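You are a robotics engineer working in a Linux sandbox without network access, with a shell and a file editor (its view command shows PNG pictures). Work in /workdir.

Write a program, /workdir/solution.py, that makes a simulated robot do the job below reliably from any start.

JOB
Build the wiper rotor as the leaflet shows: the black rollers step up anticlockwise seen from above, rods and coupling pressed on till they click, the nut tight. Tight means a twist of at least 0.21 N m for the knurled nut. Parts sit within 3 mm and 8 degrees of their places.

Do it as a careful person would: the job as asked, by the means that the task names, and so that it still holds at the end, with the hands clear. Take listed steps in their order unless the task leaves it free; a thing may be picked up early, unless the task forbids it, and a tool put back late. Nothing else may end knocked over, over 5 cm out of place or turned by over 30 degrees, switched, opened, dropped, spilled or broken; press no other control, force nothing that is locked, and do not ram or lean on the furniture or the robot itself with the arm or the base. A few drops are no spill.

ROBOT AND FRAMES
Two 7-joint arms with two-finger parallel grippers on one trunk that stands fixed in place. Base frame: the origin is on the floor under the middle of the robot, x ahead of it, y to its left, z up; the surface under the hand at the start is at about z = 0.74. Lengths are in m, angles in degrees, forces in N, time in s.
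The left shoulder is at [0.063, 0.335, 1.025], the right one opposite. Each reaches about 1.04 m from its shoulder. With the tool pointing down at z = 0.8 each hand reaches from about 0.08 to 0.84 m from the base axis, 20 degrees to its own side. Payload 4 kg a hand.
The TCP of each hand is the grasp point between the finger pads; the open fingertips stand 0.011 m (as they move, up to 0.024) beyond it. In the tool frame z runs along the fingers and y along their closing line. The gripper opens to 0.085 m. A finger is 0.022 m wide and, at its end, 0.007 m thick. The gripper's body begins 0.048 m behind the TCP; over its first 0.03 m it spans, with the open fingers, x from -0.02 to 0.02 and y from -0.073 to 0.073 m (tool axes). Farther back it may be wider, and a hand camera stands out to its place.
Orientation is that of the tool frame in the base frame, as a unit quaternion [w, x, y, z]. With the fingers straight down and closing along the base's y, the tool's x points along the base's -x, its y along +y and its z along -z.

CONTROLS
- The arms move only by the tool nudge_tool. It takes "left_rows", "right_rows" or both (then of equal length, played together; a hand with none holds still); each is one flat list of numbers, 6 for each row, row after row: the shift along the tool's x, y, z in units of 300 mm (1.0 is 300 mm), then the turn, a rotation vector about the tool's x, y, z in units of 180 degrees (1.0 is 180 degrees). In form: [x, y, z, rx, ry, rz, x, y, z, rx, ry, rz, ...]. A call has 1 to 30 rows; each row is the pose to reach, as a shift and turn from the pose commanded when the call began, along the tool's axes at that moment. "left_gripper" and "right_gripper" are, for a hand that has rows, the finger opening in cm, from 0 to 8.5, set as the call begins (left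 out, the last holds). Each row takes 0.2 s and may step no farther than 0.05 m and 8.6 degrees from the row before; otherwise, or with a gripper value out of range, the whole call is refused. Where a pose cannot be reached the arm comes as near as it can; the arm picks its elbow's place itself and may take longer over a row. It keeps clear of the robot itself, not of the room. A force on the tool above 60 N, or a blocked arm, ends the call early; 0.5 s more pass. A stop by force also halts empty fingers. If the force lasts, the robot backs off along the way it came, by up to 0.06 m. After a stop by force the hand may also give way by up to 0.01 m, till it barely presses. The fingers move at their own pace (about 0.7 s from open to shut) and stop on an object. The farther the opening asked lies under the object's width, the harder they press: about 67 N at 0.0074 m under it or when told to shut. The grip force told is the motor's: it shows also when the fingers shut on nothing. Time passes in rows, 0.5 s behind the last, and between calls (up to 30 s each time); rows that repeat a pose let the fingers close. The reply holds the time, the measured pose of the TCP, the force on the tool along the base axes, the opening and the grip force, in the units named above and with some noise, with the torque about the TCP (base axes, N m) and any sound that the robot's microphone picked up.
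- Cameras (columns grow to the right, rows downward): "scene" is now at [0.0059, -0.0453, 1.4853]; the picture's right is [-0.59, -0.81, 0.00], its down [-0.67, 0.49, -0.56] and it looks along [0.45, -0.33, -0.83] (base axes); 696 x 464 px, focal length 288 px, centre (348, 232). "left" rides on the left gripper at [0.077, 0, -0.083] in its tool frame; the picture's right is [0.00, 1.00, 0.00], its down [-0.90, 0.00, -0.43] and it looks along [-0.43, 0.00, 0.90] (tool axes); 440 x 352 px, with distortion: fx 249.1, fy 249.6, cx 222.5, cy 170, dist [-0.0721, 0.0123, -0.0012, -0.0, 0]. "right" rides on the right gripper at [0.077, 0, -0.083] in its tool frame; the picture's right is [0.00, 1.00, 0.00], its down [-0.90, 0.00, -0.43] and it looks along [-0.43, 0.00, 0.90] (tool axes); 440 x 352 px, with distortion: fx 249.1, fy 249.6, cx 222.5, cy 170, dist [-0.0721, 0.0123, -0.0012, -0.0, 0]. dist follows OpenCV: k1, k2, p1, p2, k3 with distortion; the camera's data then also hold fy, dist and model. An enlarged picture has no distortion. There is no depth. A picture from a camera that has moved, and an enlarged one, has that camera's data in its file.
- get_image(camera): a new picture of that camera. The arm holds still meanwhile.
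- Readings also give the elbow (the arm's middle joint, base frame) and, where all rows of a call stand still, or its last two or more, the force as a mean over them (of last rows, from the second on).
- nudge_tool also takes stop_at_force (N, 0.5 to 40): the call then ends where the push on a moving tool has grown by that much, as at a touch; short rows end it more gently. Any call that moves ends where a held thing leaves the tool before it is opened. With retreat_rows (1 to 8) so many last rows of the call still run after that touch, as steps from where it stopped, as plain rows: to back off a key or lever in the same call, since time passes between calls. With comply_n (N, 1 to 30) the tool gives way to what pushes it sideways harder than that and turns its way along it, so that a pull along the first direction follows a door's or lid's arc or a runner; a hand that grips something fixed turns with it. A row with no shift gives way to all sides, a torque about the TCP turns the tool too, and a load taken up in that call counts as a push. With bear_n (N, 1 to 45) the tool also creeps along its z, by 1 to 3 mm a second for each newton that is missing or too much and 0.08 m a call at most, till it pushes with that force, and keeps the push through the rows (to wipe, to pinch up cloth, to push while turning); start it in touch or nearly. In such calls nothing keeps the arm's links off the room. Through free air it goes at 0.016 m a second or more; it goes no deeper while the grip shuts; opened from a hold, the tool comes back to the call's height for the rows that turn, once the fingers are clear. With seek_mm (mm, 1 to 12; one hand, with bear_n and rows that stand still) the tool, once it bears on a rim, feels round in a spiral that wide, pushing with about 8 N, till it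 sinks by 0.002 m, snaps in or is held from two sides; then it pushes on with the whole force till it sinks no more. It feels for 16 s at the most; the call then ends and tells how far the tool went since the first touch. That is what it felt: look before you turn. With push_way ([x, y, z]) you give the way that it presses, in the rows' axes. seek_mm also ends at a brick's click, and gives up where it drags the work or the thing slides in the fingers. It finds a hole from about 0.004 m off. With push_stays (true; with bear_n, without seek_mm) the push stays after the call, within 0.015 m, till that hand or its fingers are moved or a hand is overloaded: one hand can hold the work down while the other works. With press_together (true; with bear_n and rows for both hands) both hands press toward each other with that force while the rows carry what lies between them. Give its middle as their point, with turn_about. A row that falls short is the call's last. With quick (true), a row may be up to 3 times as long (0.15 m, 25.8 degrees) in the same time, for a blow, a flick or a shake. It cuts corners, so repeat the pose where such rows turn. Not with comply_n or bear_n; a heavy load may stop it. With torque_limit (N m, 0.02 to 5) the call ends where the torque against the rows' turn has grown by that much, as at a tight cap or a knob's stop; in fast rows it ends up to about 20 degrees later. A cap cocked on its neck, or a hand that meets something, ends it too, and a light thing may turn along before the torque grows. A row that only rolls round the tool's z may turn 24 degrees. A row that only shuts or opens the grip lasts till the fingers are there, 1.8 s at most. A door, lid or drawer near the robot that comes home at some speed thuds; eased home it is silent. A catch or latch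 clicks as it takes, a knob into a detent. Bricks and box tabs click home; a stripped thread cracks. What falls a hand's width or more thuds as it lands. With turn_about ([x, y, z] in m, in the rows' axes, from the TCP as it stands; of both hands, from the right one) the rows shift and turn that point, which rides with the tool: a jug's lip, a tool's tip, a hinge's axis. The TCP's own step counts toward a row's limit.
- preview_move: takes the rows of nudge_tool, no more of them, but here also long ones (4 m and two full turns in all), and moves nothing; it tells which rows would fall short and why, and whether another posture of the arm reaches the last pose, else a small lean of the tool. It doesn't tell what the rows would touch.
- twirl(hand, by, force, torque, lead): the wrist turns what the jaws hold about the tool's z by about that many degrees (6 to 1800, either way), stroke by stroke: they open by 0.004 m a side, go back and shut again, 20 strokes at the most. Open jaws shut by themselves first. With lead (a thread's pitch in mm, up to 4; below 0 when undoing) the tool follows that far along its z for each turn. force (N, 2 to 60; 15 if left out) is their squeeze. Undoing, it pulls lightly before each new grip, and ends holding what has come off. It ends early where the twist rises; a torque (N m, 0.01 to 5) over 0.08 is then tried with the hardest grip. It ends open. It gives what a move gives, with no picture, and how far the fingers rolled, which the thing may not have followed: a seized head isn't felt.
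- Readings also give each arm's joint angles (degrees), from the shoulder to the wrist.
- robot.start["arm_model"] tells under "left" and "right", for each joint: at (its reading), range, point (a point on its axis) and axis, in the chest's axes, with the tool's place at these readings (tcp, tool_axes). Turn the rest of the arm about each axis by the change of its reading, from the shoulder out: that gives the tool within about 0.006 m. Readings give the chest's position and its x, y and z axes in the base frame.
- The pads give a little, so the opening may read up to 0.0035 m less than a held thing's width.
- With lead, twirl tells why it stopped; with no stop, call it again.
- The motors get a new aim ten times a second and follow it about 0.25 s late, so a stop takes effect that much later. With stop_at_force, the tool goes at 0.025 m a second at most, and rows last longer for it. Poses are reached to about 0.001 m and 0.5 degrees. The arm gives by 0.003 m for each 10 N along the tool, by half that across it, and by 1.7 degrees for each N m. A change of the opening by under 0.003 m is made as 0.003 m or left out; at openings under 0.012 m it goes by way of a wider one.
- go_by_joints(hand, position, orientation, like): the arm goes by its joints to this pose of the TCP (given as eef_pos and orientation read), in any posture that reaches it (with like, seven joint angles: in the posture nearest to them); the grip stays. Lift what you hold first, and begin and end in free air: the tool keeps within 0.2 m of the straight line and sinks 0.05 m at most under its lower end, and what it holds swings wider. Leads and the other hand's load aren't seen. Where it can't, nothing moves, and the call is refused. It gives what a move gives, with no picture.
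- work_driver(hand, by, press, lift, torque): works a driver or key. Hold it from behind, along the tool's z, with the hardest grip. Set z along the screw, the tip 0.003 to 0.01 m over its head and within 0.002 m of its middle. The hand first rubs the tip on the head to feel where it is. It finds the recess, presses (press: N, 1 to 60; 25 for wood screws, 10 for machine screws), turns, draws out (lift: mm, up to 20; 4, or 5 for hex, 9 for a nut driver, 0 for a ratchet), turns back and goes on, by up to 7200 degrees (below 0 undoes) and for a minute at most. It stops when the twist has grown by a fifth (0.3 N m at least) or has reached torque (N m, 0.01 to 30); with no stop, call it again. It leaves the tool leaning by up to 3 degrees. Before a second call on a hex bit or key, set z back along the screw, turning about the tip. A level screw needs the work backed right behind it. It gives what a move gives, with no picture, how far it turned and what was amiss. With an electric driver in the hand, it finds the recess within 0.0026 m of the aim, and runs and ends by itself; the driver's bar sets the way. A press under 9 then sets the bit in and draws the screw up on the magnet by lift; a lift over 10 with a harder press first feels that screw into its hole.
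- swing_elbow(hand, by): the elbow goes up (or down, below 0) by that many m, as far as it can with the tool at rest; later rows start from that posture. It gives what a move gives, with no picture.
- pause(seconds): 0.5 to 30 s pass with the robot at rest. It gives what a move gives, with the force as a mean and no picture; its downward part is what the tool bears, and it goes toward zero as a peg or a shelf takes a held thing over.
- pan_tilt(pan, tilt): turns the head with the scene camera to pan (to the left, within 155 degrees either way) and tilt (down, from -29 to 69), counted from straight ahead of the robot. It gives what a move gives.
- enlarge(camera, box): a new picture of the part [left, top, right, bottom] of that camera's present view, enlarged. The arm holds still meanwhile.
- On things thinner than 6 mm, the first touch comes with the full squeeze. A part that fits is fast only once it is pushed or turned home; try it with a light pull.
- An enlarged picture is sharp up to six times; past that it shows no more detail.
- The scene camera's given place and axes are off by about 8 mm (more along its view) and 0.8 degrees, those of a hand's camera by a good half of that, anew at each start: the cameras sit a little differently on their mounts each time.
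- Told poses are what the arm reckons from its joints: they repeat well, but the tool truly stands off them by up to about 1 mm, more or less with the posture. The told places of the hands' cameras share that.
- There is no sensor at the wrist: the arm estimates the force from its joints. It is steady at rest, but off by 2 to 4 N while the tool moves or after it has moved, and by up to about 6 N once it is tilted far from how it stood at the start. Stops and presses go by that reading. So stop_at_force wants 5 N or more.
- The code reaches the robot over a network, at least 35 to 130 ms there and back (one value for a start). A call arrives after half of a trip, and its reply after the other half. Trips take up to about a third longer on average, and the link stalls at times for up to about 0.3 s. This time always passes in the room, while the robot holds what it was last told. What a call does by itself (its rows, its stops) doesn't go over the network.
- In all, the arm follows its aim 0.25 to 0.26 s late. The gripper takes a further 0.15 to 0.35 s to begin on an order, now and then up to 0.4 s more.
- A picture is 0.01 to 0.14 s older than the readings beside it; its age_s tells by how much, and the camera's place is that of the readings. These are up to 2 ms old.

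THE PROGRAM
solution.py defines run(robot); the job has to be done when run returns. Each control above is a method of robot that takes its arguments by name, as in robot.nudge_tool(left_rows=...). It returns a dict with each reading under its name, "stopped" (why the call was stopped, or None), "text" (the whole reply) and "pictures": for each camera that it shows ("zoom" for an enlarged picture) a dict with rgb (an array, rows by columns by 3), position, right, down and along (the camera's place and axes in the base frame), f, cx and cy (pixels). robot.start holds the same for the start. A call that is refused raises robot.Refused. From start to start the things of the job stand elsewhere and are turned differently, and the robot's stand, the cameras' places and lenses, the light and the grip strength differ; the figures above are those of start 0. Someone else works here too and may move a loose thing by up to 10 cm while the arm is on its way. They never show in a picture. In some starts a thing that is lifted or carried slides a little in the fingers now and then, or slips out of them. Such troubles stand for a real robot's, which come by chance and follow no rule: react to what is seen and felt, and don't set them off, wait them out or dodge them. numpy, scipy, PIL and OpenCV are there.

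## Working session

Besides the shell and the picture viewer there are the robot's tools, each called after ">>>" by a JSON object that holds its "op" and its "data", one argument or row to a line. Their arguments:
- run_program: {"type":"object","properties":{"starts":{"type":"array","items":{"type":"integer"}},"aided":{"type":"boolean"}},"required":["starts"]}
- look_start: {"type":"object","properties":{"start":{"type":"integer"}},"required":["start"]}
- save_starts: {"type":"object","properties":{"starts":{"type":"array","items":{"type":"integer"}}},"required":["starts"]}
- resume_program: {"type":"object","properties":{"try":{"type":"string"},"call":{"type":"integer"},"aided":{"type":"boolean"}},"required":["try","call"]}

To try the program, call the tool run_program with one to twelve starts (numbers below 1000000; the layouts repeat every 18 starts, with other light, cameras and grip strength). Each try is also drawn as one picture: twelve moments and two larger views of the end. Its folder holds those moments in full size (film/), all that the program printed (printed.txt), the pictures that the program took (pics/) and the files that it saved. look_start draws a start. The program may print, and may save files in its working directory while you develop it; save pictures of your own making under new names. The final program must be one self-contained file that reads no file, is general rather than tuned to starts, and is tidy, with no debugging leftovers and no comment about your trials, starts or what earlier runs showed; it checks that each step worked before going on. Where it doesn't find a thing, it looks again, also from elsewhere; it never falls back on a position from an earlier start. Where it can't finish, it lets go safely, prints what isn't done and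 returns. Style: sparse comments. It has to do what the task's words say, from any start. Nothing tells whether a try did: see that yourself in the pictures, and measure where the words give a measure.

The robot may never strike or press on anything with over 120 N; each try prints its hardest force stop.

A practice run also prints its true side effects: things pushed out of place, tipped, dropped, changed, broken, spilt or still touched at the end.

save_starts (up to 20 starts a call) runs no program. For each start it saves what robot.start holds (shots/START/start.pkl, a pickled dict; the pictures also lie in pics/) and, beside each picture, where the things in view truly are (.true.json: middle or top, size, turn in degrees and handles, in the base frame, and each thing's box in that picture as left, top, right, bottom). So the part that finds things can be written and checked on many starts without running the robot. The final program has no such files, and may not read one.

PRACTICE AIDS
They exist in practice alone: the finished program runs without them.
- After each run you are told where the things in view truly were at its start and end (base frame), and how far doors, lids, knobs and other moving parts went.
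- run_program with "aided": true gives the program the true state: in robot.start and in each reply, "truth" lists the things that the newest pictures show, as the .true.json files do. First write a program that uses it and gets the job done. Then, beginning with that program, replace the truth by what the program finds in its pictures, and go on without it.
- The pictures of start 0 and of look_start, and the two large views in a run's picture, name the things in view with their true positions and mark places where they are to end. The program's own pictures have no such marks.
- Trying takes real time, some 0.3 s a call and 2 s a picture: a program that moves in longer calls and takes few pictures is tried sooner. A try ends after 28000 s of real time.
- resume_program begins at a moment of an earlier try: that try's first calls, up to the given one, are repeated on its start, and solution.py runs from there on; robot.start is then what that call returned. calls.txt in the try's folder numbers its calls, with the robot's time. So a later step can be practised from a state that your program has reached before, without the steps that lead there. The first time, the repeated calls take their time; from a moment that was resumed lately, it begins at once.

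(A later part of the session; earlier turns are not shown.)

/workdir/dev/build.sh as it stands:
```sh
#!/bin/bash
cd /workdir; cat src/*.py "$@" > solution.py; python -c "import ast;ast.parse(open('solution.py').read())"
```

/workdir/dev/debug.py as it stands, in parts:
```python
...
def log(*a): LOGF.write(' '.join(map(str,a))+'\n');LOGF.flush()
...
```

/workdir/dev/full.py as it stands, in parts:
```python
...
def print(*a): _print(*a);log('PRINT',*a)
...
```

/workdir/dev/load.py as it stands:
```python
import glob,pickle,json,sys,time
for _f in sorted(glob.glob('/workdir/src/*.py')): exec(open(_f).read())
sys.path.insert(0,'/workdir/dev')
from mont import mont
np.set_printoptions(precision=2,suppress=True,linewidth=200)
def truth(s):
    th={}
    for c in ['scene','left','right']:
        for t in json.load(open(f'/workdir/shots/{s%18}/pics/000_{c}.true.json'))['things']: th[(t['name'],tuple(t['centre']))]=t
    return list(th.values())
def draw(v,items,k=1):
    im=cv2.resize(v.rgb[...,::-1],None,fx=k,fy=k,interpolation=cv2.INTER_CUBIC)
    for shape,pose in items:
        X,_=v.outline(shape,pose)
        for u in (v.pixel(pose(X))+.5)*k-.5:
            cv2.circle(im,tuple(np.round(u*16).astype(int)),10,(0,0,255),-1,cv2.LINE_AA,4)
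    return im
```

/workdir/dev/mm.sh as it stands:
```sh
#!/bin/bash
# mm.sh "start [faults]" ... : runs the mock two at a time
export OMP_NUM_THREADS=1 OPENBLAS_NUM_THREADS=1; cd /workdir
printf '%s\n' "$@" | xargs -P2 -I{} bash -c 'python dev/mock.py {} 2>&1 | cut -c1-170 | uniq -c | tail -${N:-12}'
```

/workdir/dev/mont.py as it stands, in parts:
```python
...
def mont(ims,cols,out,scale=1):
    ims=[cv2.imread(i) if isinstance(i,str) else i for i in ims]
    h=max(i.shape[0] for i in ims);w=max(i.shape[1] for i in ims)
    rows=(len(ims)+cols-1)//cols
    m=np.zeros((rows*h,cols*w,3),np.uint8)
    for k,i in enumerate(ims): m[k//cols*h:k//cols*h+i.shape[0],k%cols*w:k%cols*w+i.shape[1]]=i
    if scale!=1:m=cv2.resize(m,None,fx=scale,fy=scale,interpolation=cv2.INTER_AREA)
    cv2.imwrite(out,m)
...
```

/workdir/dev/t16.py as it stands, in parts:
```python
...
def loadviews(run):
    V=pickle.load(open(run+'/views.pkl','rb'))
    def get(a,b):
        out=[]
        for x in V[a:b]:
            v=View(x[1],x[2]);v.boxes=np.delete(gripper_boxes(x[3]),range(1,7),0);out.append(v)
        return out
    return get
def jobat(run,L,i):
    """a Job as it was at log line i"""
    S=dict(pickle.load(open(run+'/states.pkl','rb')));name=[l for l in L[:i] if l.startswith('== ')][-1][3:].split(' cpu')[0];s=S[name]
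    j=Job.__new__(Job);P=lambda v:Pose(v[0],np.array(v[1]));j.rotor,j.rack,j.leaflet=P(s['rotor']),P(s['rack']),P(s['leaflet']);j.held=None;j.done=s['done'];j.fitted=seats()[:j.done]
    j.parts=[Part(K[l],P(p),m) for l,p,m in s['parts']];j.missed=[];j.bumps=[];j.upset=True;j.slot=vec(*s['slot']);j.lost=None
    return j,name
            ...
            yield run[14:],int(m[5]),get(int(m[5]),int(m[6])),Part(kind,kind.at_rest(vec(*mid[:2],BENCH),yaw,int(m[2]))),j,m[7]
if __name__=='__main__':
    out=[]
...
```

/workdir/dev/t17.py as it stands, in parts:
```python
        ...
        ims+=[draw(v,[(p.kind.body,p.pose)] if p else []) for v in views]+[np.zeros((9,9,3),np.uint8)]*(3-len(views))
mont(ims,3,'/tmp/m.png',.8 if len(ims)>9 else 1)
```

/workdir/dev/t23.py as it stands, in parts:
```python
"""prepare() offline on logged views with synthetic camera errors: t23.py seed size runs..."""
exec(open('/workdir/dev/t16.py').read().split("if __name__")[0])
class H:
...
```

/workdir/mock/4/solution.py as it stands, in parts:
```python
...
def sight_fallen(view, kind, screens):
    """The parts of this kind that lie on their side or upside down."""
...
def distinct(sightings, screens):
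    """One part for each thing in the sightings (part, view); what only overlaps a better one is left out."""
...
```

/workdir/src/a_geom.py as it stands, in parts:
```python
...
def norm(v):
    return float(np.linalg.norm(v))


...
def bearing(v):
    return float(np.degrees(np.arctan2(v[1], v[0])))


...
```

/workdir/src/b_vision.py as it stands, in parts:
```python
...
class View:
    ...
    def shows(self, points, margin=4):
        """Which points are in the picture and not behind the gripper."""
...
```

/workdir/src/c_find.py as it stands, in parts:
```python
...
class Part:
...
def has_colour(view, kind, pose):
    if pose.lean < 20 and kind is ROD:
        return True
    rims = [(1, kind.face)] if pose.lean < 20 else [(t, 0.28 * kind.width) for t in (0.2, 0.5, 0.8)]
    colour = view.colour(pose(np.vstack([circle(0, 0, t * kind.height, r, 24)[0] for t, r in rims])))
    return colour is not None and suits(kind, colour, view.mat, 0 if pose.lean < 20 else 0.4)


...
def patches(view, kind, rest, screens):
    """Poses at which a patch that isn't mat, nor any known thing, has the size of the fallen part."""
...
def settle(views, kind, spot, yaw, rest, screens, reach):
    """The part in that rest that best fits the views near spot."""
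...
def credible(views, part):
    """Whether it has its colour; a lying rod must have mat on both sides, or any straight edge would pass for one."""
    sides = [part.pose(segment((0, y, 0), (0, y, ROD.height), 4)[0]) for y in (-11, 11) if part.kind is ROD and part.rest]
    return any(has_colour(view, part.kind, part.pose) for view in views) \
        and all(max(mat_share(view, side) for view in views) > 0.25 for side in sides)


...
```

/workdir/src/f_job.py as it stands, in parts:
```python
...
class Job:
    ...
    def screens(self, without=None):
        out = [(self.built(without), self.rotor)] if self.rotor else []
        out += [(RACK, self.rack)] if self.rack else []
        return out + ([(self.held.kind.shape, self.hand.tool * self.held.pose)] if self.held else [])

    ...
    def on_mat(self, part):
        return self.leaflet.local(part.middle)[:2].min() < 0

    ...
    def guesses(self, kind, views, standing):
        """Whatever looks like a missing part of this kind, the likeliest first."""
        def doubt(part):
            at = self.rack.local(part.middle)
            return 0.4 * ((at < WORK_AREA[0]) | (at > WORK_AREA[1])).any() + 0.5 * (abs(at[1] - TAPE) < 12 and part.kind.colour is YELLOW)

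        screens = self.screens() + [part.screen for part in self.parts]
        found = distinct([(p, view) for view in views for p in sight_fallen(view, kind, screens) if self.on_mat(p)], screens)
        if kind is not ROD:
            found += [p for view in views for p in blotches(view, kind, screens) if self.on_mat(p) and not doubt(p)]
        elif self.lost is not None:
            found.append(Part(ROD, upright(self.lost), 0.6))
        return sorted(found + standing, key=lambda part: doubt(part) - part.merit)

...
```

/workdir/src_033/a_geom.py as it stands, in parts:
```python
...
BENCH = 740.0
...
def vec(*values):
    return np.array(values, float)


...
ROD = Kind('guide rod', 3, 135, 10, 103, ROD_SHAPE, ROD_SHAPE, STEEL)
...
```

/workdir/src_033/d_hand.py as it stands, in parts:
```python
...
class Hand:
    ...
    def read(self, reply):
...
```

```bash
cd /workdir && dev/build.sh dev/debug.py dev/full.py && grep -c Stress solution.py; timeout 570 dev/mm.sh '9 drop2' '4 drop13' 2>&1 | tail -20 | cut -c1-200
```

```text
0
      1 MOCK slip white roller [666. -67. 753.]
      1 white roller in layer 3 of rod A: the move was cut short
      1 The nut took a twist of about 0.36 N m.
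      1 The rotor is built.
      1 MOCK end 4 on 19 / 19 t 934 jumps 109 calls 506 pics 186 real 209
      1 MOCK slip guide rod [ 603. -341.  745.]
      1 guide rod B: the move was cut short
     10 guide rod C: no guide rod is to be had
      1 Stopped: guide rod C keeps failing. Not done: guide rod C, thrust ring on rod A, thrust ring on rod B, thrust ring on rod C, black roller in layer 1 of rod A, white rolle
      1 MOCK end 9 on 2 / 19 t 715 jumps 185 calls 225 pics 284 real 502
```

```bash
cd /workdir && ls mock/9 | head -3; grep -E "^(==|PRINT|  (examine|identified|turn|shift|drag|landing|round))" mock/9/log.txt | sed 's/array//g; s/  */ /g' | cut -c1-200 | head -20; grep -n "def render" -A45 dev/mock.py | head -70
```

```text
joints.npy
log.txt
o000.jpg
== calibrating the camera cpu 5
== guide rod A cpu 13
== guide rod B cpu 14
PRINT guide rod B: the move was cut short
 examine guide rod 0 [ 650.9 -275.2 807.5] 0.60 views 37 40 -> None
 round guide0(674,-405,1.0) distr0(450,-466,1.0) top s0(313,-304,1.0) coupl0(670,-22,1.0) white0(476,-157,1.0) white0(577,75,1.0) white0(512,22,1.0) thrus0(477,-37,1.0) white0(352,-95,1.0) white0(311,
== guide rod C cpu 55
 examine guide rod 0 [ 650.9 -275.2 807.5] 0.60 views 65 68 -> None
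 round distr0(450,-466,1.0) top s0(314,-304,1.0) white0(476,-157,1.0) coupl0(670,-22,1.0) white0(577,75,1.0) white0(512,22,1.0) thrus0(477,-37,1.0) white0(311,49,1.0) white0(352,-95,1.0) white0(305,-1
PRINT guide rod C: no guide rod is to be had
 examine guide rod 0 [ 650.9 -275.2 807.5] 0.60 views 89 92 -> None
 round distr0(450,-466,1.0) top s0(314,-304,1.0) coupl0(670,-22,1.0) white0(476,-157,1.0) white0(512,22,1.0) white0(577,75,1.0) thrus0(477,-37,1.0) white0(352,-95,1.0) white0(311,49,1.0) white0(305,-1
PRINT guide rod C: no guide rod is to be had
 examine guide rod 0 [ 650.9 -275.2 807.5] 0.60 views 113 116 -> None
 round distr0(450,-466,1.0) top s0(314,-304,1.0) white0(476,-157,1.0) coupl0(670,-22,1.0) white0(512,22,1.0) white0(577,75,1.0) thrus0(477,-37,1.0) white0(352,-95,1.0) white0(311,49,1.0) white0(305,-1
PRINT guide rod C: no guide rod is to be had
 examine guide rod 0 [ 650.9 -275.2 807.5] 0.60 views 137 140 -> None
 round distr0(450,-466,1.0) top s0(314,-304,1.0) white0(476,-157,1.0) coupl0(670,-22,1.0) white0(577,75,1.0) white0(512,22,1.0) thrus0(477,-37,1.0) white0(352,-95,1.0) white0(311,49,1.0) white0(305,-1
PRINT guide rod C: no guide rod is to be had
 examine guide rod 0 [ 650.9 -275.2 807.5] 0.60 views 161 164 -> None
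```

```bash
cd /workdir && cat > /tmp/b.py <<'E'
exec(open('/workdir/dev/t16.py').read().split("if __name__")[0])
run='/workdir/mock/9';L=open(run+'/log.txt').read().split('\n');i=[k for k,l in enumerate(L) if 'views 65 68' in l][0]
j,_=jobat(run,L,i);views=loadviews(run)(44,62);screens=j.screens()+[p.screen for p in j.parts if p.kind is not ROD];ims=[]
for k,v in enumerate(views):
    if v.shows(vec(603,-341,745)[None]).all(): ims.append(draw(v,[]))
    for q in patches(v,ROD,90,screens):
        m=Part(ROD,q).middle
        if norm(m-(603,-341,745))<80:
            r=settle([v],ROD,vec(*m[:2],BENCH),bearing(q.R[:,2]),90,screens,5)
            print(' ',k,m.round(),round(bearing(q.R[:,2])),has_colour(v,ROD,q),'%.2f'%r.merit,credible([v],r))
mont(ims[:6],3,'/tmp/m.png',.8)
E
python /tmp/b.py
```

```text
  3 [ 655. -301.  745.] 39 True 0.90 True
  14 [ 656. -300.  745.] 39 True 0.90 True
  15 [ 655. -301.  745.] 39 True 0.86 True
  17 [ 655. -303.  745.] 36 True 0.90 True
```

View /tmp/m.png

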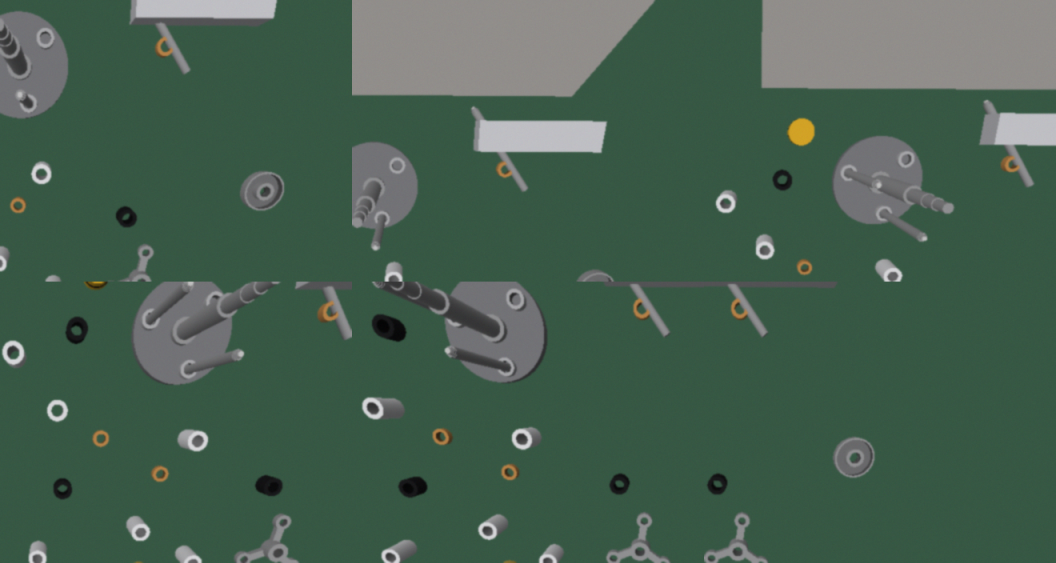

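```bash
cd /workdir && python - <<'E'
p='src/f_job.py';s=open(p).read()
s=s.replace('''        found = distinct([(p, view) for view in views for p in sight_fallen(view, kind, screens) if self.on_mat(p)], screens)
''','''        fallen = [(p, view) for view in views for p in sight_fallen(view, kind, screens) if self.on_mat(p)]
        found = distinct(fallen, screens * (kind is not ROD))
''')
open(p,'w').write(s)
E
python dev/t18.py '034_start105:^DROP:guide:395:-328' '034_start101:^DROP:guide:491:-296' ; dev/build.sh dev/debug.py dev/full.py && python -c "import ast;ast.parse(open('/workdir/solution.py').read())"; rm -rf src_035; cp -r src src_035
```

```text
034_start105 guide 42 11s 3 *(392,-324 0.91) (374,222 0.58) (419,222 0.48)
034_start101 guide 34 11s 0 
```

>>> {"op": "run_program", "data": {
  "starts": [112,113,114,115,116,117,118,119,120,121,122,123]
}}

```text
start 112: the program ran to its end; ended at 1497 s after 780 calls; force stops 0; side effects: none; picture: runs/035_start112/film.png
truly, at the start (base frame, m): rotor shaft middle [0.557, -0.215, 0.836], turned 82.0 degrees; thrust ring middle [0.71, -0.047, 0.744], turned -133.0 degrees; short roller middle [0.652, -0.089, 0.75], turned 135.0 degrees; long roller middle [0.432, 0.013, 0.758], turned -45.0 degrees; long roller middle [0.557, 0.044, 0.758], turned -7.0 degrees; thrust ring middle [0.424, -0.087, 0.744], turned -139.0 degrees; long roller middle [0.721, 0.006, 0.758], turned 150.0 degrees; short roller middle [0.579, -0.016, 0.75], turned 19.0 degrees; long roller middle [0.519, -0.008, 0.758], turned 6.0 degrees; thrust ring middle [0.657, 0.045, 0.744], turned 89.0 degrees; long roller middle [0.638, -0.023, 0.758], turned -134.0 degrees; long roller middle [0.341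, 0.002, 0.758], turned 12.0 degrees; short roller middle [0.608, 0.069, 0.75], turned 7.0 degrees; top spider middle [0.38, -0.266, 0.75], turned 178.0 degrees; distributor dish middle [0.407, -0.371, 0.747], turned -64.0 degrees; guide rod middle [0.725, -0.235, 0.807], turned -90.0 degrees
truly, at the end (base frame, m): rotor shaft middle [0.557, -0.215, 0.836], turned 82.0 degrees; thrust ring middle [0.531, -0.249, 0.765], turned -86.0 degrees; short roller middle [0.541, -0.173, 0.779], turned 93.0 degrees; long roller middle [0.542, -0.174, 0.807], turned -111.0 degrees; long roller middle [0.601, -0.222, 0.823], turned -62.0 degrees; thrust ring middle [0.541, -0.174, 0.765], turned -145.0 degrees; long roller middle [0.53, -0.249, 0.843], turned 158.0 degrees; short roller middle [0.531, -0.249, 0.815], turned 53.0 degrees; long roller middle [0.6, -0.221, 0.787], turned -53.0 degrees; thrust ring middle [0.601, -0.221, 0.765], turned -49.0 degrees; long roller middle [0.531, -0.25, 0.787], turned -99.0 degrees; long roller middle [0.542, -0.175, 0.843], turned -77.0 degrees; short roller middle [0.601, -0.222, 0.851], turned -47.0 degrees; top spider middle [0.554, -0.205, 0.873], turned -159.0 degrees; distributor dish middle [0.557, -0.215, 0.89], turned -54.0 degrees; guide rod middle [0.541, -0.174, 0.812], turned -13.0 degrees
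guide rod B: the move was cut short
guide rod C: the move was cut short
white roller in layer 3 of rod A: the white roller is not where it was
The nut took a twist of about 0.28 N m.
The rotor is built.

start 113: the program ran to its end; ended at 961 s after 608 calls; force stops 0; side effects: none; picture: runs/035_start113/film.png
truly, at the start (base frame, m): rotor shaft middle [0.48, -0.132, 0.836], turned -88.0 degrees; thrust ring middle [0.619, -0.134, 0.744], turned -175.0 degrees; short roller middle [0.456, 0.198, 0.75], turned 2.0 degrees; long roller middle [0.472, 0.114, 0.758], turned -100.0 degrees; long roller middle [0.437, 0.006, 0.758], turned -98.0 degrees; thrust ring middle [0.303, -0.116, 0.744], turned -100.0 degrees; long roller middle [0.325, -0.008, 0.758], turned -154.0 degrees; short roller middle [0.275, 0.04, 0.75], turned -90.0 degrees; long roller middle [0.319, 0.155, 0.758], turned -161.0 degrees; thrust ring middle [0.33, 0.05, 0.744], turned -168.0 degrees; long roller middle [0.355, -0.1, 0.758], turned -139.0 degrees; long roller middle [0.204, 0.08, 0.758], turned -32.0 degrees; short roller middle [0.592, -0.062, 0.75], turned -128.0 degrees; top spider middle [0.436, -0.39, 0.75], turned 111.0 degrees; distributor dish middle [0.496, -0.271, 0.747], turned 37.0 degrees; guide rod middle [0.625, -0.185, 0.807], turned -90.0 degrees
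truly, at the end (base frame, m): rotor shaft middle [0.481, -0.13, 0.836], turned -96.0 degrees; thrust ring middle [0.507, -0.094, 0.765], turned 153.0 degrees; short roller middle [0.5, -0.169, 0.851], turned 26.0 degrees; long roller middle [0.5, -0.169, 0.823], turned -56.0 degrees; long roller middle [0.499, -0.169, 0.787], turned -38.0 degrees; long roller middle [0.507, -0.094, 0.807], turned 160.0 degrees; short roller middle [0.438, -0.125, 0.815], turned -143.0 degrees; long roller middle [0.508, -0.095, 0.843], turned 157.0 degrees; long roller middle [0.437, -0.126, 0.787], turned -171.0 degrees; long roller middle [0.438, -0.125, 0.843], turned -153.0 degrees; short roller middle [0.508, -0.094, 0.779], turned -139.0 degrees; top spider middle [0.488, -0.121, 0.873], turned 143.0 degrees; distributor dish middle [0.481, -0.13, 0.89], turned 14.0 degrees; guide rod middle [0.507, -0.094, 0.812], turned -52.0 degrees; guide rod middle [0.437, -0.125, 0.812], turned 39.0 degrees; guide rod middle [0.499, -0.17, 0.812], turned -137.0 degrees
white roller in layer 2 of rod A: the white roller is not where it was
The nut took a twist of about 0.33 N m.
The rotor is built.

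start 114: the program ran to its end; ended at 1090 s after 635 calls; force stops 0; side effects: none; picture: runs/035_start114/film.png
truly, at the start (base frame, m): rotor shaft middle [0.526, -0.01, 0.836], turned 68.0 degrees; thrust ring middle [0.559, -0.155, 0.744], turned 1.0 degrees; short roller middle [0.338, -0.279, 0.75], turned 140.0 degrees; long roller middle [0.387, -0.117, 0.758], turned 29.0 degrees; long roller middle [0.439, -0.15, 0.758], turned 41.0 degrees; thrust ring middle [0.72, 0.061, 0.744], turned 31.0 degrees; long roller middle [0.665, 0.056, 0.758], turned -49.0 degrees; short roller middle [0.64, -0.064, 0.75], turned 120.0 degrees; long roller middle [0.336, 0.135, 0.758], turned -68.0 degrees; thrust ring middle [0.347, 0.072, 0.744], turned -179.0 degrees; long roller middle [0.705, -0.067, 0.758], turned -79.0 degrees; long roller middle [0.612, -0.153, 0.758], turned -113.0 degrees; short roller middle [0.531, -0.256, 0.75], turned 78.0 degrees; top spider middle [0.578, -0.409, 0.75], turned -179.0 degrees; distributor dish middle [0.407, -0.393, 0.747], turned -75.0 degrees; guide rod middle [0.725, -0.185, 0.807], turned -90.0 degrees
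truly, at the end (base frame, m): rotor shaft middle [0.528, -0.009, 0.836], turned 67.0 degrees; thrust ring middle [0.523, 0.035, 0.765], turned -84.0 degrees; short roller middle [0.569, -0.025, 0.851], turned 103.0 degrees; long roller middle [0.569, -0.025, 0.823], turned 136.0 degrees; long roller middle [0.569, -0.026, 0.787], turned -36.0 degrees; thrust ring middle [0.569, -0.026, 0.765], turned -180.0 degrees; long roller middle [0.493, -0.036, 0.787], turned -38.0 degrees; short roller middle [0.522, 0.035, 0.779], turned -28.0 degrees; long roller middle [0.493, -0.036, 0.843], turned -92.0 degrees; long roller middle [0.523, 0.035, 0.843], turned -137.0 degrees; long roller middle [0.523, 0.034, 0.807], turned -179.0 degrees; short roller middle [0.493, -0.035, 0.815], turned 124.0 degrees; top spider middle [0.527, 0.002, 0.873], turned -173.0 degrees; distributor dish middle [0.528, -0.009, 0.89], turned -29.0 degrees; guide rod middle [0.522, 0.034, 0.812], turned -13.0 degrees; guide rod middle [0.493, -0.036, 0.812], turned -107.0 degrees
white roller in layer 1 of rod B: the move was cut short
The nut took a twist of about 0.29 N m.
The rotor is built.

start 115: the program ran to its end; ended at 914 s after 602 calls; force stops 0; side effects: none; picture: runs/035_start115/film.png
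truly, at the start (base frame, m): rotor shaft middle [0.54, -0.05, 0.836], turned 90.0 degrees; thrust ring middle [0.625, -0.156, 0.744], turned -26.0 degrees; short roller middle [0.301, -0.154, 0.75], turned -31.0 degrees; long roller middle [0.406, 0.049, 0.758], turned -37.0 degrees; long roller middle [0.587, -0.261, 0.758], turned -140.0 degrees; thrust ring middle [0.361, 0.108, 0.744], turned -9.0 degrees; long roller middle [0.552, 0.047, 0.758], turned -13.0 degrees; short roller middle [0.251, 0.06, 0.75], turned 70.0 degrees; long roller middle [0.428, -0.078, 0.758], turned -122.0 degrees; thrust ring middle [0.654, -0.02, 0.744], turned -109.0 degrees; long roller middle [0.626, 0.07, 0.758], turned 32.0 degrees; long roller middle [0.501, 0.05, 0.758], turned 45.0 degrees; short roller middle [0.543, -0.365, 0.75], turned 158.0 degrees; top spider middle [0.292, -0.022, 0.75], turned 0.0 degrees; distributor dish middle [0.491, -0.166, 0.747], turned -67.0 degrees; guide rod middle [0.675, -0.185, 0.807], turned -90.0 degrees
truly, at the end (base frame, m): rotor shaft middle [0.54, -0.048, 0.836], turned 76.0 degrees; thrust ring middle [0.529, -0.005, 0.765], turned -94.0 degrees; short roller middle [0.583, -0.059, 0.779], turned -120.0 degrees; long roller middle [0.584, -0.058, 0.843], turned -69.0 degrees; long roller middle [0.528, -0.006, 0.843], turned 166.0 degrees; thrust ring middle [0.51, -0.08, 0.765], turned -57.0 degrees; long roller middle [0.529, -0.006, 0.787], turned -89.0 degrees; short roller middle [0.528, -0.006, 0.815], turned -42.0 degrees; long roller middle [0.584, -0.058, 0.807], turned -161.0 degrees; thrust ring middle [0.583, -0.059, 0.765], turned -158.0 degrees; long roller middle [0.511, -0.079, 0.823], turned 17.0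 degrees; long roller middle [0.51, -0.079, 0.787], turned 7.0 degrees; short roller middle [0.511, -0.079, 0.851], turned -176.0 degrees; top spider middle [0.533, -0.056, 0.873], turned -45.0 degrees; distributor dish middle [0.541, -0.048, 0.89], turned -53.0 degrees; guide rod middle [0.583, -0.059, 0.812], turned -114.0 degrees
The nut took a twist of about 0.48 N m.
The rotor is built.

start 116: the program ran to its end; ended at 981 s after 605 calls; force stops 0; side effects: none; picture: runs/035_start116/film.png
truly, at the start (base frame, m): rotor shaft middle [0.682, -0.119, 0.836], turned 175.0 degrees; thrust ring middle [0.588, 0.126, 0.744], turned 124.0 degrees; short roller middle [0.467, 0.087, 0.75], turned 154.0 degrees; long roller middle [0.726, 0.09, 0.758], turned 109.0 degrees; long roller middle [0.393, -0.387, 0.758], turned -126.0 degrees; thrust ring middle [0.514, 0.08, 0.744], turned -23.0 degrees; long roller middle [0.783, -0.063, 0.758], turned -130.0 degrees; short roller middle [0.375, -0.155, 0.75], turned -106.0 degrees; long roller middle [0.674, 0.158, 0.758], turned -4.0 degrees; thrust ring middle [0.474, 0.14, 0.744], turned -22.0 degrees; long roller middle [0.476, 0.0, 0.758], turned 64.0 degrees; long roller middle [0.664, -0.014, 0.758], turned 42.0 degrees; short roller middle [0.573, -0.119, 0.75], turned 107.0 degrees; top spider middle [0.479, -0.29, 0.75], turned -86.0 degrees; distributor dish middle [0.497, -0.13, 0.747], turned -5.0 degrees; guide rod middle [0.775, -0.185, 0.807], turned -90.0 degrees
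truly, at the end (base frame, m): rotor shaft middle [0.682, -0.117, 0.836], turned 163.0 degrees; thrust ring middle [0.638, -0.128, 0.765], turned 118.0 degrees; short roller middle [0.64, -0.127, 0.815], turned 133.0 degrees; long roller middle [0.711, -0.15, 0.787], turned 146.0 degrees; long roller middle [0.64, -0.127, 0.843], turned -104.0 degrees; thrust ring middle [0.695, -0.076, 0.765], turned -105.0 degrees; long roller middle [0.695, -0.076, 0.807], turned -172.0 degrees; short roller middle [0.712, -0.151, 0.851], turned 92.0 degrees; long roller middle [0.695, -0.075, 0.843], turned -131.0 degrees; thrust ring middle [0.712, -0.15, 0.765], turned -137.0 degrees; long roller middle [0.712, -0.151, 0.823], turned -19.0 degrees; long roller middle [0.639, -0.128, 0.787], turned 12.0 degrees; short roller middle [0.695, -0.075, 0.779], turned 139.0 degrees; top spider middle [0.671, -0.12, 0.873], turned -78.0 degrees; distributor dish middle [0.682, -0.117, 0.89], turned -18.0 degrees; guide rod middle [0.695, -0.076, 0.812], turned -152.0 degrees
The nut took a twist of about 0.40 N m.
The rotor is built.

start 117: the program ran to its end; ended at 1166 s after 680 calls; force stops 0; side effects: none; picture: runs/035_start117/film.png
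truly, at the start (base frame, m): rotor shaft middle [0.606, -0.13, 0.836], turned 164.0 degrees; thrust ring middle [0.477, -0.037, 0.744], turned 111.0 degrees; short roller middle [0.414, -0.277, 0.75], turned -168.0 degrees; long roller middle [0.513, 0.023, 0.758], turned -36.0 degrees; long roller middle [0.352, -0.095, 0.758], turned -115.0 degrees; thrust ring middle [0.631, -0.31, 0.744], turned 45.0 degrees; long roller middle [0.305, -0.174, 0.758], turned -172.0 degrees; short roller middle [0.607, 0.0, 0.75], turned 50.0 degrees; long roller middle [0.477, -0.157, 0.758], turned -152.0 degrees; thrust ring middle [0.429, -0.122, 0.744], turned -146.0 degrees; long roller middle [0.311, 0.049, 0.758], turned 27.0 degrees; long roller middle [0.578, 0.076, 0.758], turned 56.0 degrees; short roller middle [0.408, 0.014, 0.75], turned 63.0 degrees; top spider middle [0.316, -0.305, 0.75], turned 112.0 degrees; distributor dish middle [0.452, -0.466, 0.747], turned 32.0 degrees; guide rod middle [0.675, -0.285, 0.807], turned -90.0 degrees
truly, at the end (base frame, m): rotor shaft middle [0.588, -0.191, 0.836], turned 154.0 degrees; thrust ring middle [0.614, -0.228, 0.765], turned -178.0 degrees; short roller middle [0.545, -0.195, 0.815], turned -157.0 degrees; long roller middle [0.613, -0.228, 0.787], turned -138.0 degrees; long roller middle [0.607, -0.151, 0.807], turned -125.0 degrees; thrust ring middle [0.607, -0.151, 0.765], turned -46.0 degrees; long roller middle [0.608, -0.15, 0.843], turned -177.0 degrees; short roller middle [0.607, -0.15, 0.779], turned -180.0 degrees; long roller middle [0.544, -0.194, 0.787], turned -151.0 degrees; thrust ring middle [0.544, -0.194, 0.765], turned -177.0 degrees; long roller middle [0.545, -0.194, 0.843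], turned -28.0 degrees; long roller middle [0.613, -0.226, 0.823], turned 86.0 degrees; short roller middle [0.614, -0.228, 0.851], turned -44.0 degrees; top spider middle [0.595, -0.2, 0.873], turned 33.0 degrees; distributor dish middle [0.588, -0.191, 0.89], turned 33.0 degrees; guide rod middle [0.607, -0.151, 0.812], turned -36.0 degrees
calibrating the camera: the rotor is not where it was
distributor dish: the move was cut short
The nut took a twist of about 0.29 N m.
The rotor is built.

start 118: the program ran to its end; ended at 985 s after 584 calls; force stops 0; side effects: none; picture: runs/035_start118/film.png
truly, at the start (base frame, m): rotor shaft middle [0.571, -0.098, 0.836], turned -81.0 degrees; thrust ring middle [0.724, -0.053, 0.744], turned 150.0 degrees; short roller middle [0.317, 0.127, 0.75], turned -96.0 degrees; long roller middle [0.595, 0.175, 0.758], turned 33.0 degrees; long roller middle [0.363, -0.175, 0.758], turned -11.0 degrees; thrust ring middle [0.61, 0.118, 0.744], turned 33.0 degrees; long roller middle [0.548, 0.065, 0.758], turned 147.0 degrees; short roller middle [0.336, 0.044, 0.75], turned -66.0 degrees; long roller middle [0.386, -0.055, 0.758], turned -131.0 degrees; thrust ring middle [0.519, 0.112, 0.744], turned 20.0 degrees; long roller middle [0.357, -0.227, 0.758], turned 34.0 degrees; long roller middle [0.487, -0.204, 0.758], turned -147.0 degrees; short roller middle [0.495, 0.044, 0.75], turned 92.0 degrees; top spider middle [0.496, -0.306, 0.75], turned -107.0 degrees; distributor dish middle [0.655, -0.319, 0.747], turned -99.0 degrees; guide rod middle [0.725, -0.185, 0.807], turned -90.0 degrees
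truly, at the end (base frame, m): rotor shaft middle [0.572, -0.097, 0.836], turned -81.0 degrees; thrust ring middle [0.588, -0.056, 0.765], turned 45.0 degrees; short roller middle [0.601, -0.131, 0.851], turned 149.0 degrees; long roller middle [0.53, -0.104, 0.843], turned 8.0 degrees; long roller middle [0.601, -0.131, 0.823], turned 54.0 degrees; thrust ring middle [0.6, -0.132, 0.765], turned 72.0 degrees; long roller middle [0.6, -0.131, 0.787], turned -152.0 degrees; short roller middle [0.529, -0.104, 0.815], turned -91.0 degrees; long roller middle [0.588, -0.057, 0.807], turned 71.0 degrees; thrust ring middle [0.529, -0.104, 0.765], turned -20.0 degrees; long roller middle [0.589, -0.056, 0.843], turned 44.0 degrees; long roller middle [0.529, -0.105, 0.787], turned -143.0 degrees; short roller middle [0.588, -0.055, 0.779], turned -163.0 degrees; top spider middle [0.562, -0.099, 0.873], turned -81.0 degrees; distributor dish middle [0.572, -0.097, 0.89], turned -95.0 degrees; guide rod middle [0.588, -0.056, 0.812], turned -36.0 degrees
The nut took a twist of about 0.27 N m.
The rotor is built.

start 119: the program ran to its end; ended at 983 s after 611 calls; force stops 0; side effects: none; picture: runs/035_start119/film.png
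truly, at the start (base frame, m): rotor shaft middle [0.516, -0.183, 0.836], turned 161.0 degrees; thrust ring middle [0.513, 0.057, 0.744], turned 112.0 degrees; short roller middle [0.212, -0.048, 0.75], turned -122.0 degrees; long roller middle [0.393, -0.075, 0.758], turned 96.0 degrees; long roller middle [0.382, 0.006, 0.758], turned 68.0 degrees; thrust ring middle [0.594, -0.05, 0.744], turned 62.0 degrees; long roller middle [0.321, -0.148, 0.758], turned 86.0 degrees; short roller middle [0.284, 0.044, 0.75], turned -42.0 degrees; long roller middle [0.522, -0.014, 0.758], turned -59.0 degrees; thrust ring middle [0.269, -0.224, 0.744], turned 114.0 degrees; long roller middle [0.443, 0.036, 0.758], turned -45.0 degrees; long roller middle [0.332, -0.036, 0.758], turned -97.0 degrees; short roller middle [0.392, -0.149, 0.75], turned -160.0 degrees; top spider middle [0.407, -0.433, 0.75], turned 159.0 degrees; distributor dish middle [0.272, -0.411, 0.747], turned 11.0 degrees; guide rod middle [0.625, -0.185, 0.807], turned -90.0 degrees
truly, at the end (base frame, m): rotor shaft middle [0.477, -0.101, 0.836], turned 146.0 degrees; thrust ring middle [0.434, -0.099, 0.765], turned 104.0 degrees; short roller middle [0.497, -0.141, 0.851], turned 108.0 degrees; long roller middle [0.434, -0.098, 0.787], turned 142.0 degrees; long roller middle [0.501, -0.065, 0.807], turned 31.0 degrees; thrust ring middle [0.501, -0.064, 0.765], turned 49.0 degrees; long roller middle [0.434, -0.098, 0.843], turned 62.0 degrees; short roller middle [0.434, -0.097, 0.815], turned -81.0 degrees; long roller middle [0.496, -0.141, 0.787], turned -108.0 degrees; thrust ring middle [0.497, -0.14, 0.765], turned 15.0 degrees; long roller middle [0.497, -0.14, 0.823], turned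 12.0 degrees; long roller middle [0.502, -0.064, 0.843], turned -121.0 degrees; short roller middle [0.502, -0.065, 0.779], turned 5.0 degrees; top spider middle [0.484, -0.092, 0.873], turned 145.0 degrees; distributor dish middle [0.477, -0.101, 0.89], turned 6.0 degrees; guide rod middle [0.502, -0.064, 0.812], turned -49.0 degrees
calibrating the camera: the rotor is not where it was
The nut took a twist of about 0.53 N m.
The rotor is built.

start 120: the program ran to its end; ended at 1366 s after 765 calls; force stops 0; side effects: none; picture: runs/035_start120/film.png
truly, at the start (base frame, m): rotor shaft middle [0.55, -0.142, 0.836], turned 89.0 degrees; thrust ring middle [0.364, 0.008, 0.744], turned 159.0 degrees; short roller middle [0.52, -0.289, 0.75], turned -38.0 degrees; long roller middle [0.377, -0.222, 0.758], turned 162.0 degrees; long roller middle [0.361, -0.058, 0.758], turned 152.0 degrees; thrust ring middle [0.664, -0.114, 0.744], turned -46.0 degrees; long roller middle [0.434, -0.213, 0.758], turned 72.0 degrees; short roller middle [0.317, -0.115, 0.75], turned 154.0 degrees; long roller middle [0.563, 0.019, 0.758], turned 146.0 degrees; thrust ring middle [0.565, -0.356, 0.744], turned -105.0 degrees; long roller middle [0.284, -0.165, 0.758], turned -163.0 degrees; long roller middle [0.467, -0.311, 0.758], turned 49.0 degrees; short roller middle [0.294, -0.262, 0.75], turned -41.0 degrees; top spider middle [0.386, -0.514, 0.75], turned 10.0 degrees; distributor dish middle [0.625, -0.466, 0.747], turned 100.0 degrees; guide rod middle [0.675, -0.285, 0.807], turned -90.0 degrees
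truly, at the end (base frame, m): rotor shaft middle [0.551, -0.142, 0.836], turned 79.0 degrees; short roller middle [0.594, -0.151, 0.779], turned -93.0 degrees; long roller middle [0.523, -0.174, 0.823], turned 165.0 degrees; long roller middle [0.595, -0.151, 0.843], turned 130.0 degrees; thrust ring middle [0.594, -0.15, 0.765], turned -154.0 degrees; long roller middle [0.537, -0.099, 0.787], turned 26.0 degrees; short roller middle [0.537, -0.1, 0.815], turned 79.0 degrees; long roller middle [0.523, -0.175, 0.787], turned 150.0 degrees; long roller middle [0.538, -0.1, 0.843], turned -89.0 degrees; long roller middle [0.595, -0.151, 0.807], turned 65.0 degrees; short roller middle [0.523, -0.175, 0.851], turned -153.0 degrees; top spider middle [0.562, -0.144, 0.873], turned 78.0 degrees; distributor dish middle [0.552, -0.142, 0.89], turned 152.0 degrees; guide rod middle [0.594, -0.151, 0.812], turned -102.0 degrees; guide rod middle [0.537, -0.1, 0.812], turned -6.0 degrees; guide rod middle [0.522, -0.175, 0.812], turned -177.0 degrees
guide rod C: the guide rod has left the fingers
black roller in layer 2 of rod B: the move was cut short
knurled nut: the move was cut short
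The nut took a twist of about 0.31 N m.
The rotor is built.

start 121: the program ran to its end; ended at 1278 s after 744 calls; force stops 0; side effects: none; picture: runs/035_start121/film.png
truly, at the start (base frame, m): rotor shaft middle [0.517, -0.153, 0.836], turned -105.0 degrees; thrust ring middle [0.632, -0.177, 0.744], turned -83.0 degrees; short roller middle [0.384, -0.105, 0.75], turned 91.0 degrees; long roller middle [0.743, 0.039, 0.758], turned 31.0 degrees; long roller middle [0.514, -0.03, 0.758], turned -37.0 degrees; thrust ring middle [0.553, -0.312, 0.744], turned 16.0 degrees; long roller middle [0.621, -0.032, 0.758], turned -32.0 degrees; short roller middle [0.529, 0.03, 0.75], turned 164.0 degrees; long roller middle [0.391, -0.024, 0.758], turned 177.0 degrees; thrust ring middle [0.348, -0.241, 0.744], turned -36.0 degrees; long roller middle [0.629, -0.086, 0.758], turned 164.0 degrees; long roller middle [0.392, -0.156, 0.758], turned 111.0 degrees; short roller middle [0.679, -0.142, 0.75], turned -51.0 degrees; top spider middle [0.438, -0.307, 0.75], turned -97.0 degrees; distributor dish middle [0.403, -0.484, 0.747], turned -76.0 degrees; guide rod middle [0.725, -0.285, 0.807], turned -90.0 degrees
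truly, at the end (base frame, m): rotor shaft middle [0.519, -0.152, 0.836], turned -105.0 degrees; thrust ring middle [0.55, -0.12, 0.765], turned -92.0 degrees; short roller middle [0.549, -0.121, 0.779], turned 121.0 degrees; long roller middle [0.477, -0.141, 0.843], turned -9.0 degrees; long roller middle [0.476, -0.14, 0.787], turned -62.0 degrees; thrust ring middle [0.476, -0.14, 0.765], turned 17.0 degrees; long roller middle [0.531, -0.194, 0.823], turned 14.0 degrees; short roller middle [0.531, -0.193, 0.851], turned -156.0 degrees; long roller middle [0.551, -0.121, 0.843], turned 151.0 degrees; thrust ring middle [0.53, -0.194, 0.765], turned 38.0 degrees; long roller middle [0.551, -0.121, 0.807], turned 121.0 degrees; long roller middle [0.531, -0.195, 0.787], turned 158.0 degrees; short roller middle [0.477, -0.14, 0.815], turned -69.0 degrees; top spider middle [0.509, -0.149, 0.873], turned -105.0 degrees; distributor dish middle [0.519, -0.152, 0.89], turned -66.0 degrees; guide rod middle [0.55, -0.121, 0.812], turned -45.0 degrees
guide rod B: the guide rod has left the fingers
guide rod B: the guide rod has left the fingers
knurled nut: the move was cut short
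The nut took a twist of about 0.26 N m.
The rotor is built.

start 122: the program ran to its end; ended at 1406 s after 700 calls; force stops 0; side effects: none; picture: runs/035_start122/film.png
truly, at the start (base frame, m): rotor shaft middle [0.4, -0.057, 0.836], turned -97.0 degrees; thrust ring middle [0.537, -0.124, 0.744], turned -69.0 degrees; short roller middle [0.595, 0.106, 0.75], turned -156.0 degrees; long roller middle [0.292, 0.059, 0.758], turned 20.0 degrees; long roller middle [0.448, -0.244, 0.758], turned -3.0 degrees; thrust ring middle [0.508, 0.02, 0.744], turned -145.0 degrees; long roller middle [0.287, -0.001, 0.758], turned -50.0 degrees; short roller middle [0.348, 0.144, 0.75], turned -3.0 degrees; long roller middle [0.378, 0.063, 0.758], turned -137.0 degrees; thrust ring middle [0.495, 0.128, 0.744], turned 139.0 degrees; long roller middle [0.278, -0.06, 0.758], turned -147.0 degrees; long roller middle [0.547, -0.067, 0.758], turned 146.0 degrees; short roller middle [0.622, -0.098, 0.75], turned -122.0 degrees; top spider middle [0.271, -0.299, 0.75], turned -163.0 degrees; distributor dish middle [0.478, -0.355, 0.747], turned -124.0 degrees; guide rod middle [0.625, -0.185, 0.807], turned -90.0 degrees
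truly, at the end (base frame, m): rotor shaft middle [0.4, -0.056, 0.836], turned -97.0 degrees; thrust ring middle [0.357, -0.051, 0.765], turned -98.0 degrees; short roller middle [0.417, -0.096, 0.851], turned -109.0 degrees; long roller middle [0.427, -0.022, 0.843], turned -19.0 degrees; long roller middle [0.357, -0.051, 0.843], turned 8.0 degrees; thrust ring middle [0.426, -0.021, 0.765], turned -175.0 degrees; long roller middle [0.426, -0.022, 0.807], turned -97.0 degrees; short roller middle [0.427, -0.022, 0.779], turned 9.0 degrees; long roller middle [0.418, -0.098, 0.787], turned -110.0 degrees; thrust ring middle [0.417, -0.097, 0.765], turned 165.0 degrees; long roller middle [0.356, -0.051, 0.787], turned -175.0 degrees; long roller middle [0.417, -0.097, 0.823], turned -152.0 degrees; short roller middle [0.357, -0.051, 0.815], turned -148.0 degrees; top spider middle [0.257, -0.296, 0.75], turned -164.0 degrees; distributor dish middle [0.478, -0.355, 0.747], turned -124.0 degrees; guide rod middle [0.426, -0.021, 0.812], turned -47.0 degrees
thrust ring on rod A: the thrust ring is not where it was
top spider: the fingers did not get hold of the top spider
top spider: the fingers did not get hold of the top spider
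top spider: the fingers did not get hold of the top spider
top spider: the fingers did not get hold of the top spider
top spider: the fingers did not get hold of the top spider
top spider: the fingers did not get hold of the top spider
top spider: the fingers did not get hold of the top spider
top spider: the fingers did not get hold of the top spider
top spider: the fingers did not get hold of the top spider
top spider: the fingers did not get hold of the top spider
Stopped: top spider keeps failing. Not done: top spider, distributor dish, knurled nut, coupling

start 123: the program ran to its end; ended at 1006 s after 620 calls; force stops 0; side effects: none; picture: runs/035_start123/film.png
truly, at the start (base frame, m): rotor shaft middle [0.338, -0.35, 0.836], turned -37.0 degrees; thrust ring middle [0.354, 0.018, 0.744], turned 77.0 degrees; short roller middle [0.433, 0.031, 0.75], turned 134.0 degrees; long roller middle [0.536, 0.102, 0.758], turned 9.0 degrees; long roller middle [0.57, -0.069, 0.758], turned 77.0 degrees; thrust ring middle [0.486, 0.01, 0.744], turned -112.0 degrees; long roller middle [0.685, -0.041, 0.758], turned -61.0 degrees; short roller middle [0.308, -0.036, 0.75], turned 175.0 degrees; long roller middle [0.272, 0.064, 0.758], turned 90.0 degrees; thrust ring middle [0.613, -0.121, 0.744], turned -68.0 degrees; long roller middle [0.668, -0.09, 0.758], turned -102.0 degrees; long roller middle [0.6, -0.257, 0.758], turned -62.0 degrees; short roller middle [0.538, -0.26, 0.75], turned -135.0 degrees; top spider middle [0.421, -0.141, 0.75], turned -165.0 degrees; distributor dish middle [0.603, -0.346, 0.747], turned -84.0 degrees; guide rod middle [0.675, -0.235, 0.807], turned -90.0 degrees
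truly, at the end (base frame, m): rotor shaft middle [0.338, -0.35, 0.836], turned -42.0 degrees; thrust ring middle [0.309, -0.382, 0.765], turned 56.0 degrees; short roller middle [0.381, -0.359, 0.851], turned 78.0 degrees; long roller middle [0.324, -0.308, 0.843], turned -72.0 degrees; long roller middle [0.381, -0.358, 0.787], turned 80.0 degrees; thrust ring middle [0.38, -0.359, 0.765], turned -175.0 degrees; long roller middle [0.308, -0.382, 0.843], turned -33.0 degrees; short roller middle [0.308, -0.382, 0.815], turned 12.0 degrees; long roller middle [0.324, -0.308, 0.807], turned 105.0 degrees; thrust ring middle [0.323, -0.308, 0.765], turned 84.0 degrees; long roller middle [0.381, -0.359, 0.823], turned -140.0 degrees; long roller middle [0.307, -0.383, 0.787], turned -10.0 degrees; short roller middle [0.324, -0.307, 0.779], turned -91.0 degrees; top spider middle [0.334, -0.339, 0.873], turned -162.0 degrees; distributor dish middle [0.337, -0.349, 0.89], turned -67.0 degrees; guide rod middle [0.381, -0.359, 0.812], turned -112.0 degrees
white roller in layer 3 of rod A: the white roller is not where it was
The nut took a twist of about 0.28 N m.
The rotor is built.
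```

```bash
cd /workdir; sed -n '/^== top spider/,$p' runs/035_start122/log.txt | grep -vE "^jump.*1120|^jump.*1119" | sed 's/array//g; s/  */ /g' | cut -c1-190 | head -24; sed -n '/^== top spider/,$p' runs/035_start122/log.txt | grep -E "pinpoint|<pick" | cut -c1-150 | head -30
```

```text
== top spider cpu 44
 grasp [ 272.2 -308.7 740. ] [np.float64(2.3003782697604986) <<run_path>.Pose object at 0x7f8c7d4e0d70>]
play<go<travel t=543.5 [416.3 -94.5 914.6] F [-1.5 -0.5 -0.3] w 44.1 g 0 
jump<travel<pick t=547.6 [ 278.6 -311.4 813.1] F [-0.5 -0.9 0.1] w 44.1 g 0 [ -3 26 0 131 -8 40 -10]
play<go<travel t=548.7 [ 278.5 -310.9 808. ] F [-0.6 -0.7 0.2] w 44.1 g 0 
 [66] fit pinpoint [ 274.3 -308.6 741.2] y 106.2 d [-0.8 -0.6 1.2] [0. 0. 0.] sup 0.93
play<go<pick t=550.3 [ 281.3 -310.7 787.4] F [ 0.1 -0.6 -0.1] w 44.1 g 0 
play<go<pick t=551.4 [ 281.3 -311.1 775.9] F [-0.3 0.4 0.2] w 44.1 g 0 
play<grip<pick t=553.0 [ 283.7 -311.3 782.2] F [ 0.1 0.4 16.6] w 0.0 g 52 
play<grip<pick t=555.1 [ 283.7 -311.4 782.3] F [-1.3 0.1 -0.4] w 44.1 g 0 
play<go<lift t=556.6 [ 281.4 -311.5 826.2] F [-0.9 -0.1 -0.1] w 44.1 g 0 
play<go<travel t=558.1 [ 281.4 -311.5 826. ] F [-0.9 0. -0.1] w 85.1 g 0 
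 stock True trim [ 0.7 -1.6 -15.7 0.1 0. 0.5] distr(476,-356,1.0) knurl(457,-168,1.0) coupl(260,-155,1.0) top s(270,-308,0.9)
 stock True trim [ 0.7 -1.6 -15.7 0.1 0. 0.5] distr(476,-356,1.0) top s(273,-308,1.0) knurl(457,-168,1.0) coupl(260,-155,1.0)
 round distr0(476,-356,1.0) top s0(273,-308,1.0) knurl0(457,-168,1.0) coupl0(260,-155,1.0)
PRINT top spider: the fingers did not get hold of the top spider
 grasp [ 273.2 -308.8 740. ] [np.float64(2.3074128947191515) <<run_path>.Pose object at 0x7f8c7d494170>]
play<go<travel t=631.8 [ 600.1 -329.8 1121. ] F [-0.8 0.1 -0.3] w 44.1 g 0 
jump<travel<pick t=635.8 [ 280. -311.6 806.5] F [-0.3 -0.1 -0.5] w 44.1 g 0 [ -3 28 0 131 -9 39 -9]
 [67] fit pinpoint [ 273.1 -309. 741. ] y 106.5 d [-0.4 -0.4 1. ] [ 0. 0. -0.] sup 0.93
play<go<pick t=637.4 [ 279.2 -310.8 787.8] F [-1. 0.3 0.5] w 44.1 g 0 
play<go<pick t=638.6 [ 279.4 -311.9 776.3] F [-0.9 0.6 0.8] w 44.1 g 0 
play<grip<pick t=640.7 [ 282. -312.1 782.2] F [ 0.9 0.1 24.8] w 0.0 g 52 
play<grip<pick t=642.9 [ 282. -312. 782.5] F [-1.7 0.9 0.1] w 44.1 g 0 
jump<travel<pick t=547.6 [ 278.6 -311.4  813.1] F [-0.5 -0.9  0.1] w 44.1 g 0  [ -3  26   0 131  -8  40 -10]
  [66] fit pinpoint [ 274.3 -308.6  741.2] y 106.2 d [-0.8 -0.6  1.2] [0. 0. 0.] sup 0.93
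play<go<pick t=550.3 [ 281.3 -310.7  787.4] F [ 0.1 -0.6 -0.1] w 44.1 g 0 
play<go<pick t=551.4 [ 281.3 -311.1  775.9] F [-0.3  0.4  0.2] w 44.1 g 0 
play<grip<pick t=553.0 [ 283.7 -311.3  782.2] F [ 0.1  0.4 16.6] w 0.0 g 52 
play<grip<pick t=555.1 [ 283.7 -311.4  782.3] F [-1.3  0.1 -0.4] w 44.1 g 0 
jump<travel<pick t=635.8 [ 280.  -311.6  806.5] F [-0.3 -0.1 -0.5] w 44.1 g 0  [ -3  28   0 131  -9  39  -9]
  [67] fit pinpoint [ 273.1 -309.   741. ] y 106.5 d [-0.4 -0.4  1. ] [ 0.  0. -0.] sup 0.93
play<go<pick t=637.4 [ 279.2 -310.8  787.8] F [-1.   0.3  0.5] w 44.1 g 0 
play<go<pick t=638.6 [ 279.4 -311.9  776.3] F [-0.9  0.6  0.8] w 44.1 g 0 
play<grip<pick t=640.7 [ 282.  -312.1  782.2] F [ 0.9  0.1 24.8] w 0.0 g 52 
play<grip<pick t=642.9 [ 282.  -312.   782.5] F [-1.7  0.9  0.1] w 44.1 g 0 
jump<travel<pick t=723.2 [ 275.5 -310.9  806.9] F [0.  1.  0.9] w 44.5 g 0  [  1  28   1 131  -5  40  -5]
  [68] fit pinpoint [ 271.5 -309.6  741. ] y 106.1 d [-0.1 -0.6  1. ] [ 0.  0. -0.] sup 0.93
play<go<pick t=724.7 [ 278.6 -311.   787. ] F [-0.8  0.   0.4] w 44.5 g 0 
play<go<pick t=725.8 [ 278.2 -310.8  776.8] F [-0.8  0.8 -0.1] w 44.5 g 0 
play<grip<pick t=727.7 [ 280.4 -311.1  782.5] F [ 0.4 -0.6 13.2] w 0.0 g 52 
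play<grip<pick t=729.9 [ 280.1 -311.1  782.6] F [-0.9  0.5 -0.4] w 44.1 g 0 
jump<travel<pick t=809.5 [ 276.3 -311.5  806.2] F [ 0.  -0.4 -0.1] w 44.1 g 0  [ -3  28   0 132  -9  38  -9]
  [69] fit pinpoint [ 270.  -309.2  741.2] y 106.4 d [-0.5 -1.   1.2] [ 0.  0. -0.] sup 0.94
play<go<pick t=811.0 [ 276.9 -311.4  788.7] F [-0.1 -0.4  0.1] w 44.1 g 0 
play<go<pick t=812.2 [ 276.1 -311.4  776. ] F [-0.5  0.4 -0.4] w 44.1 g 0 
play<grip<pick t=814.3 [ 279.2 -311.5  782.7] F [ 1.9 -0.5 22.3] w 0.0 g 52 
play<grip<pick t=816.5 [ 279.2 -311.4  782.9] F [-0.9  0.2  0. ] w 44.1 g 0 
jump<travel<pick t=895.3 [ 274.8 -311.   806.7] F [-1.   0.1 -0.8] w 44.5 g 0  [ -3  28   0 132  -8  38 -10]
  [70] fit pinpoint [ 269.2 -308.8  741.2] y 106.8 d [-0.6 -0.8  1.2] [ 0.  0. -0.] sup 0.94
play<go<pick t=896.8 [ 276.6 -311.7  787.5] F [-1.2  0.4  0.7] w 44.5 g 0 
play<go<pick t=898.1 [ 276.1 -310.5  776.6] F [-0.8  0.5  0.1] w 44.5 g 0 
play<grip<pick t=899.9 [ 277.9 -310.5  782.5] F [ 1.   0.2 23.4] w 0.0 g 51 
play<grip<pick t=902.1 [ 277.8 -310.4  782.8] F [-1.   0.2  0. ] w 44.5 g 0 
```

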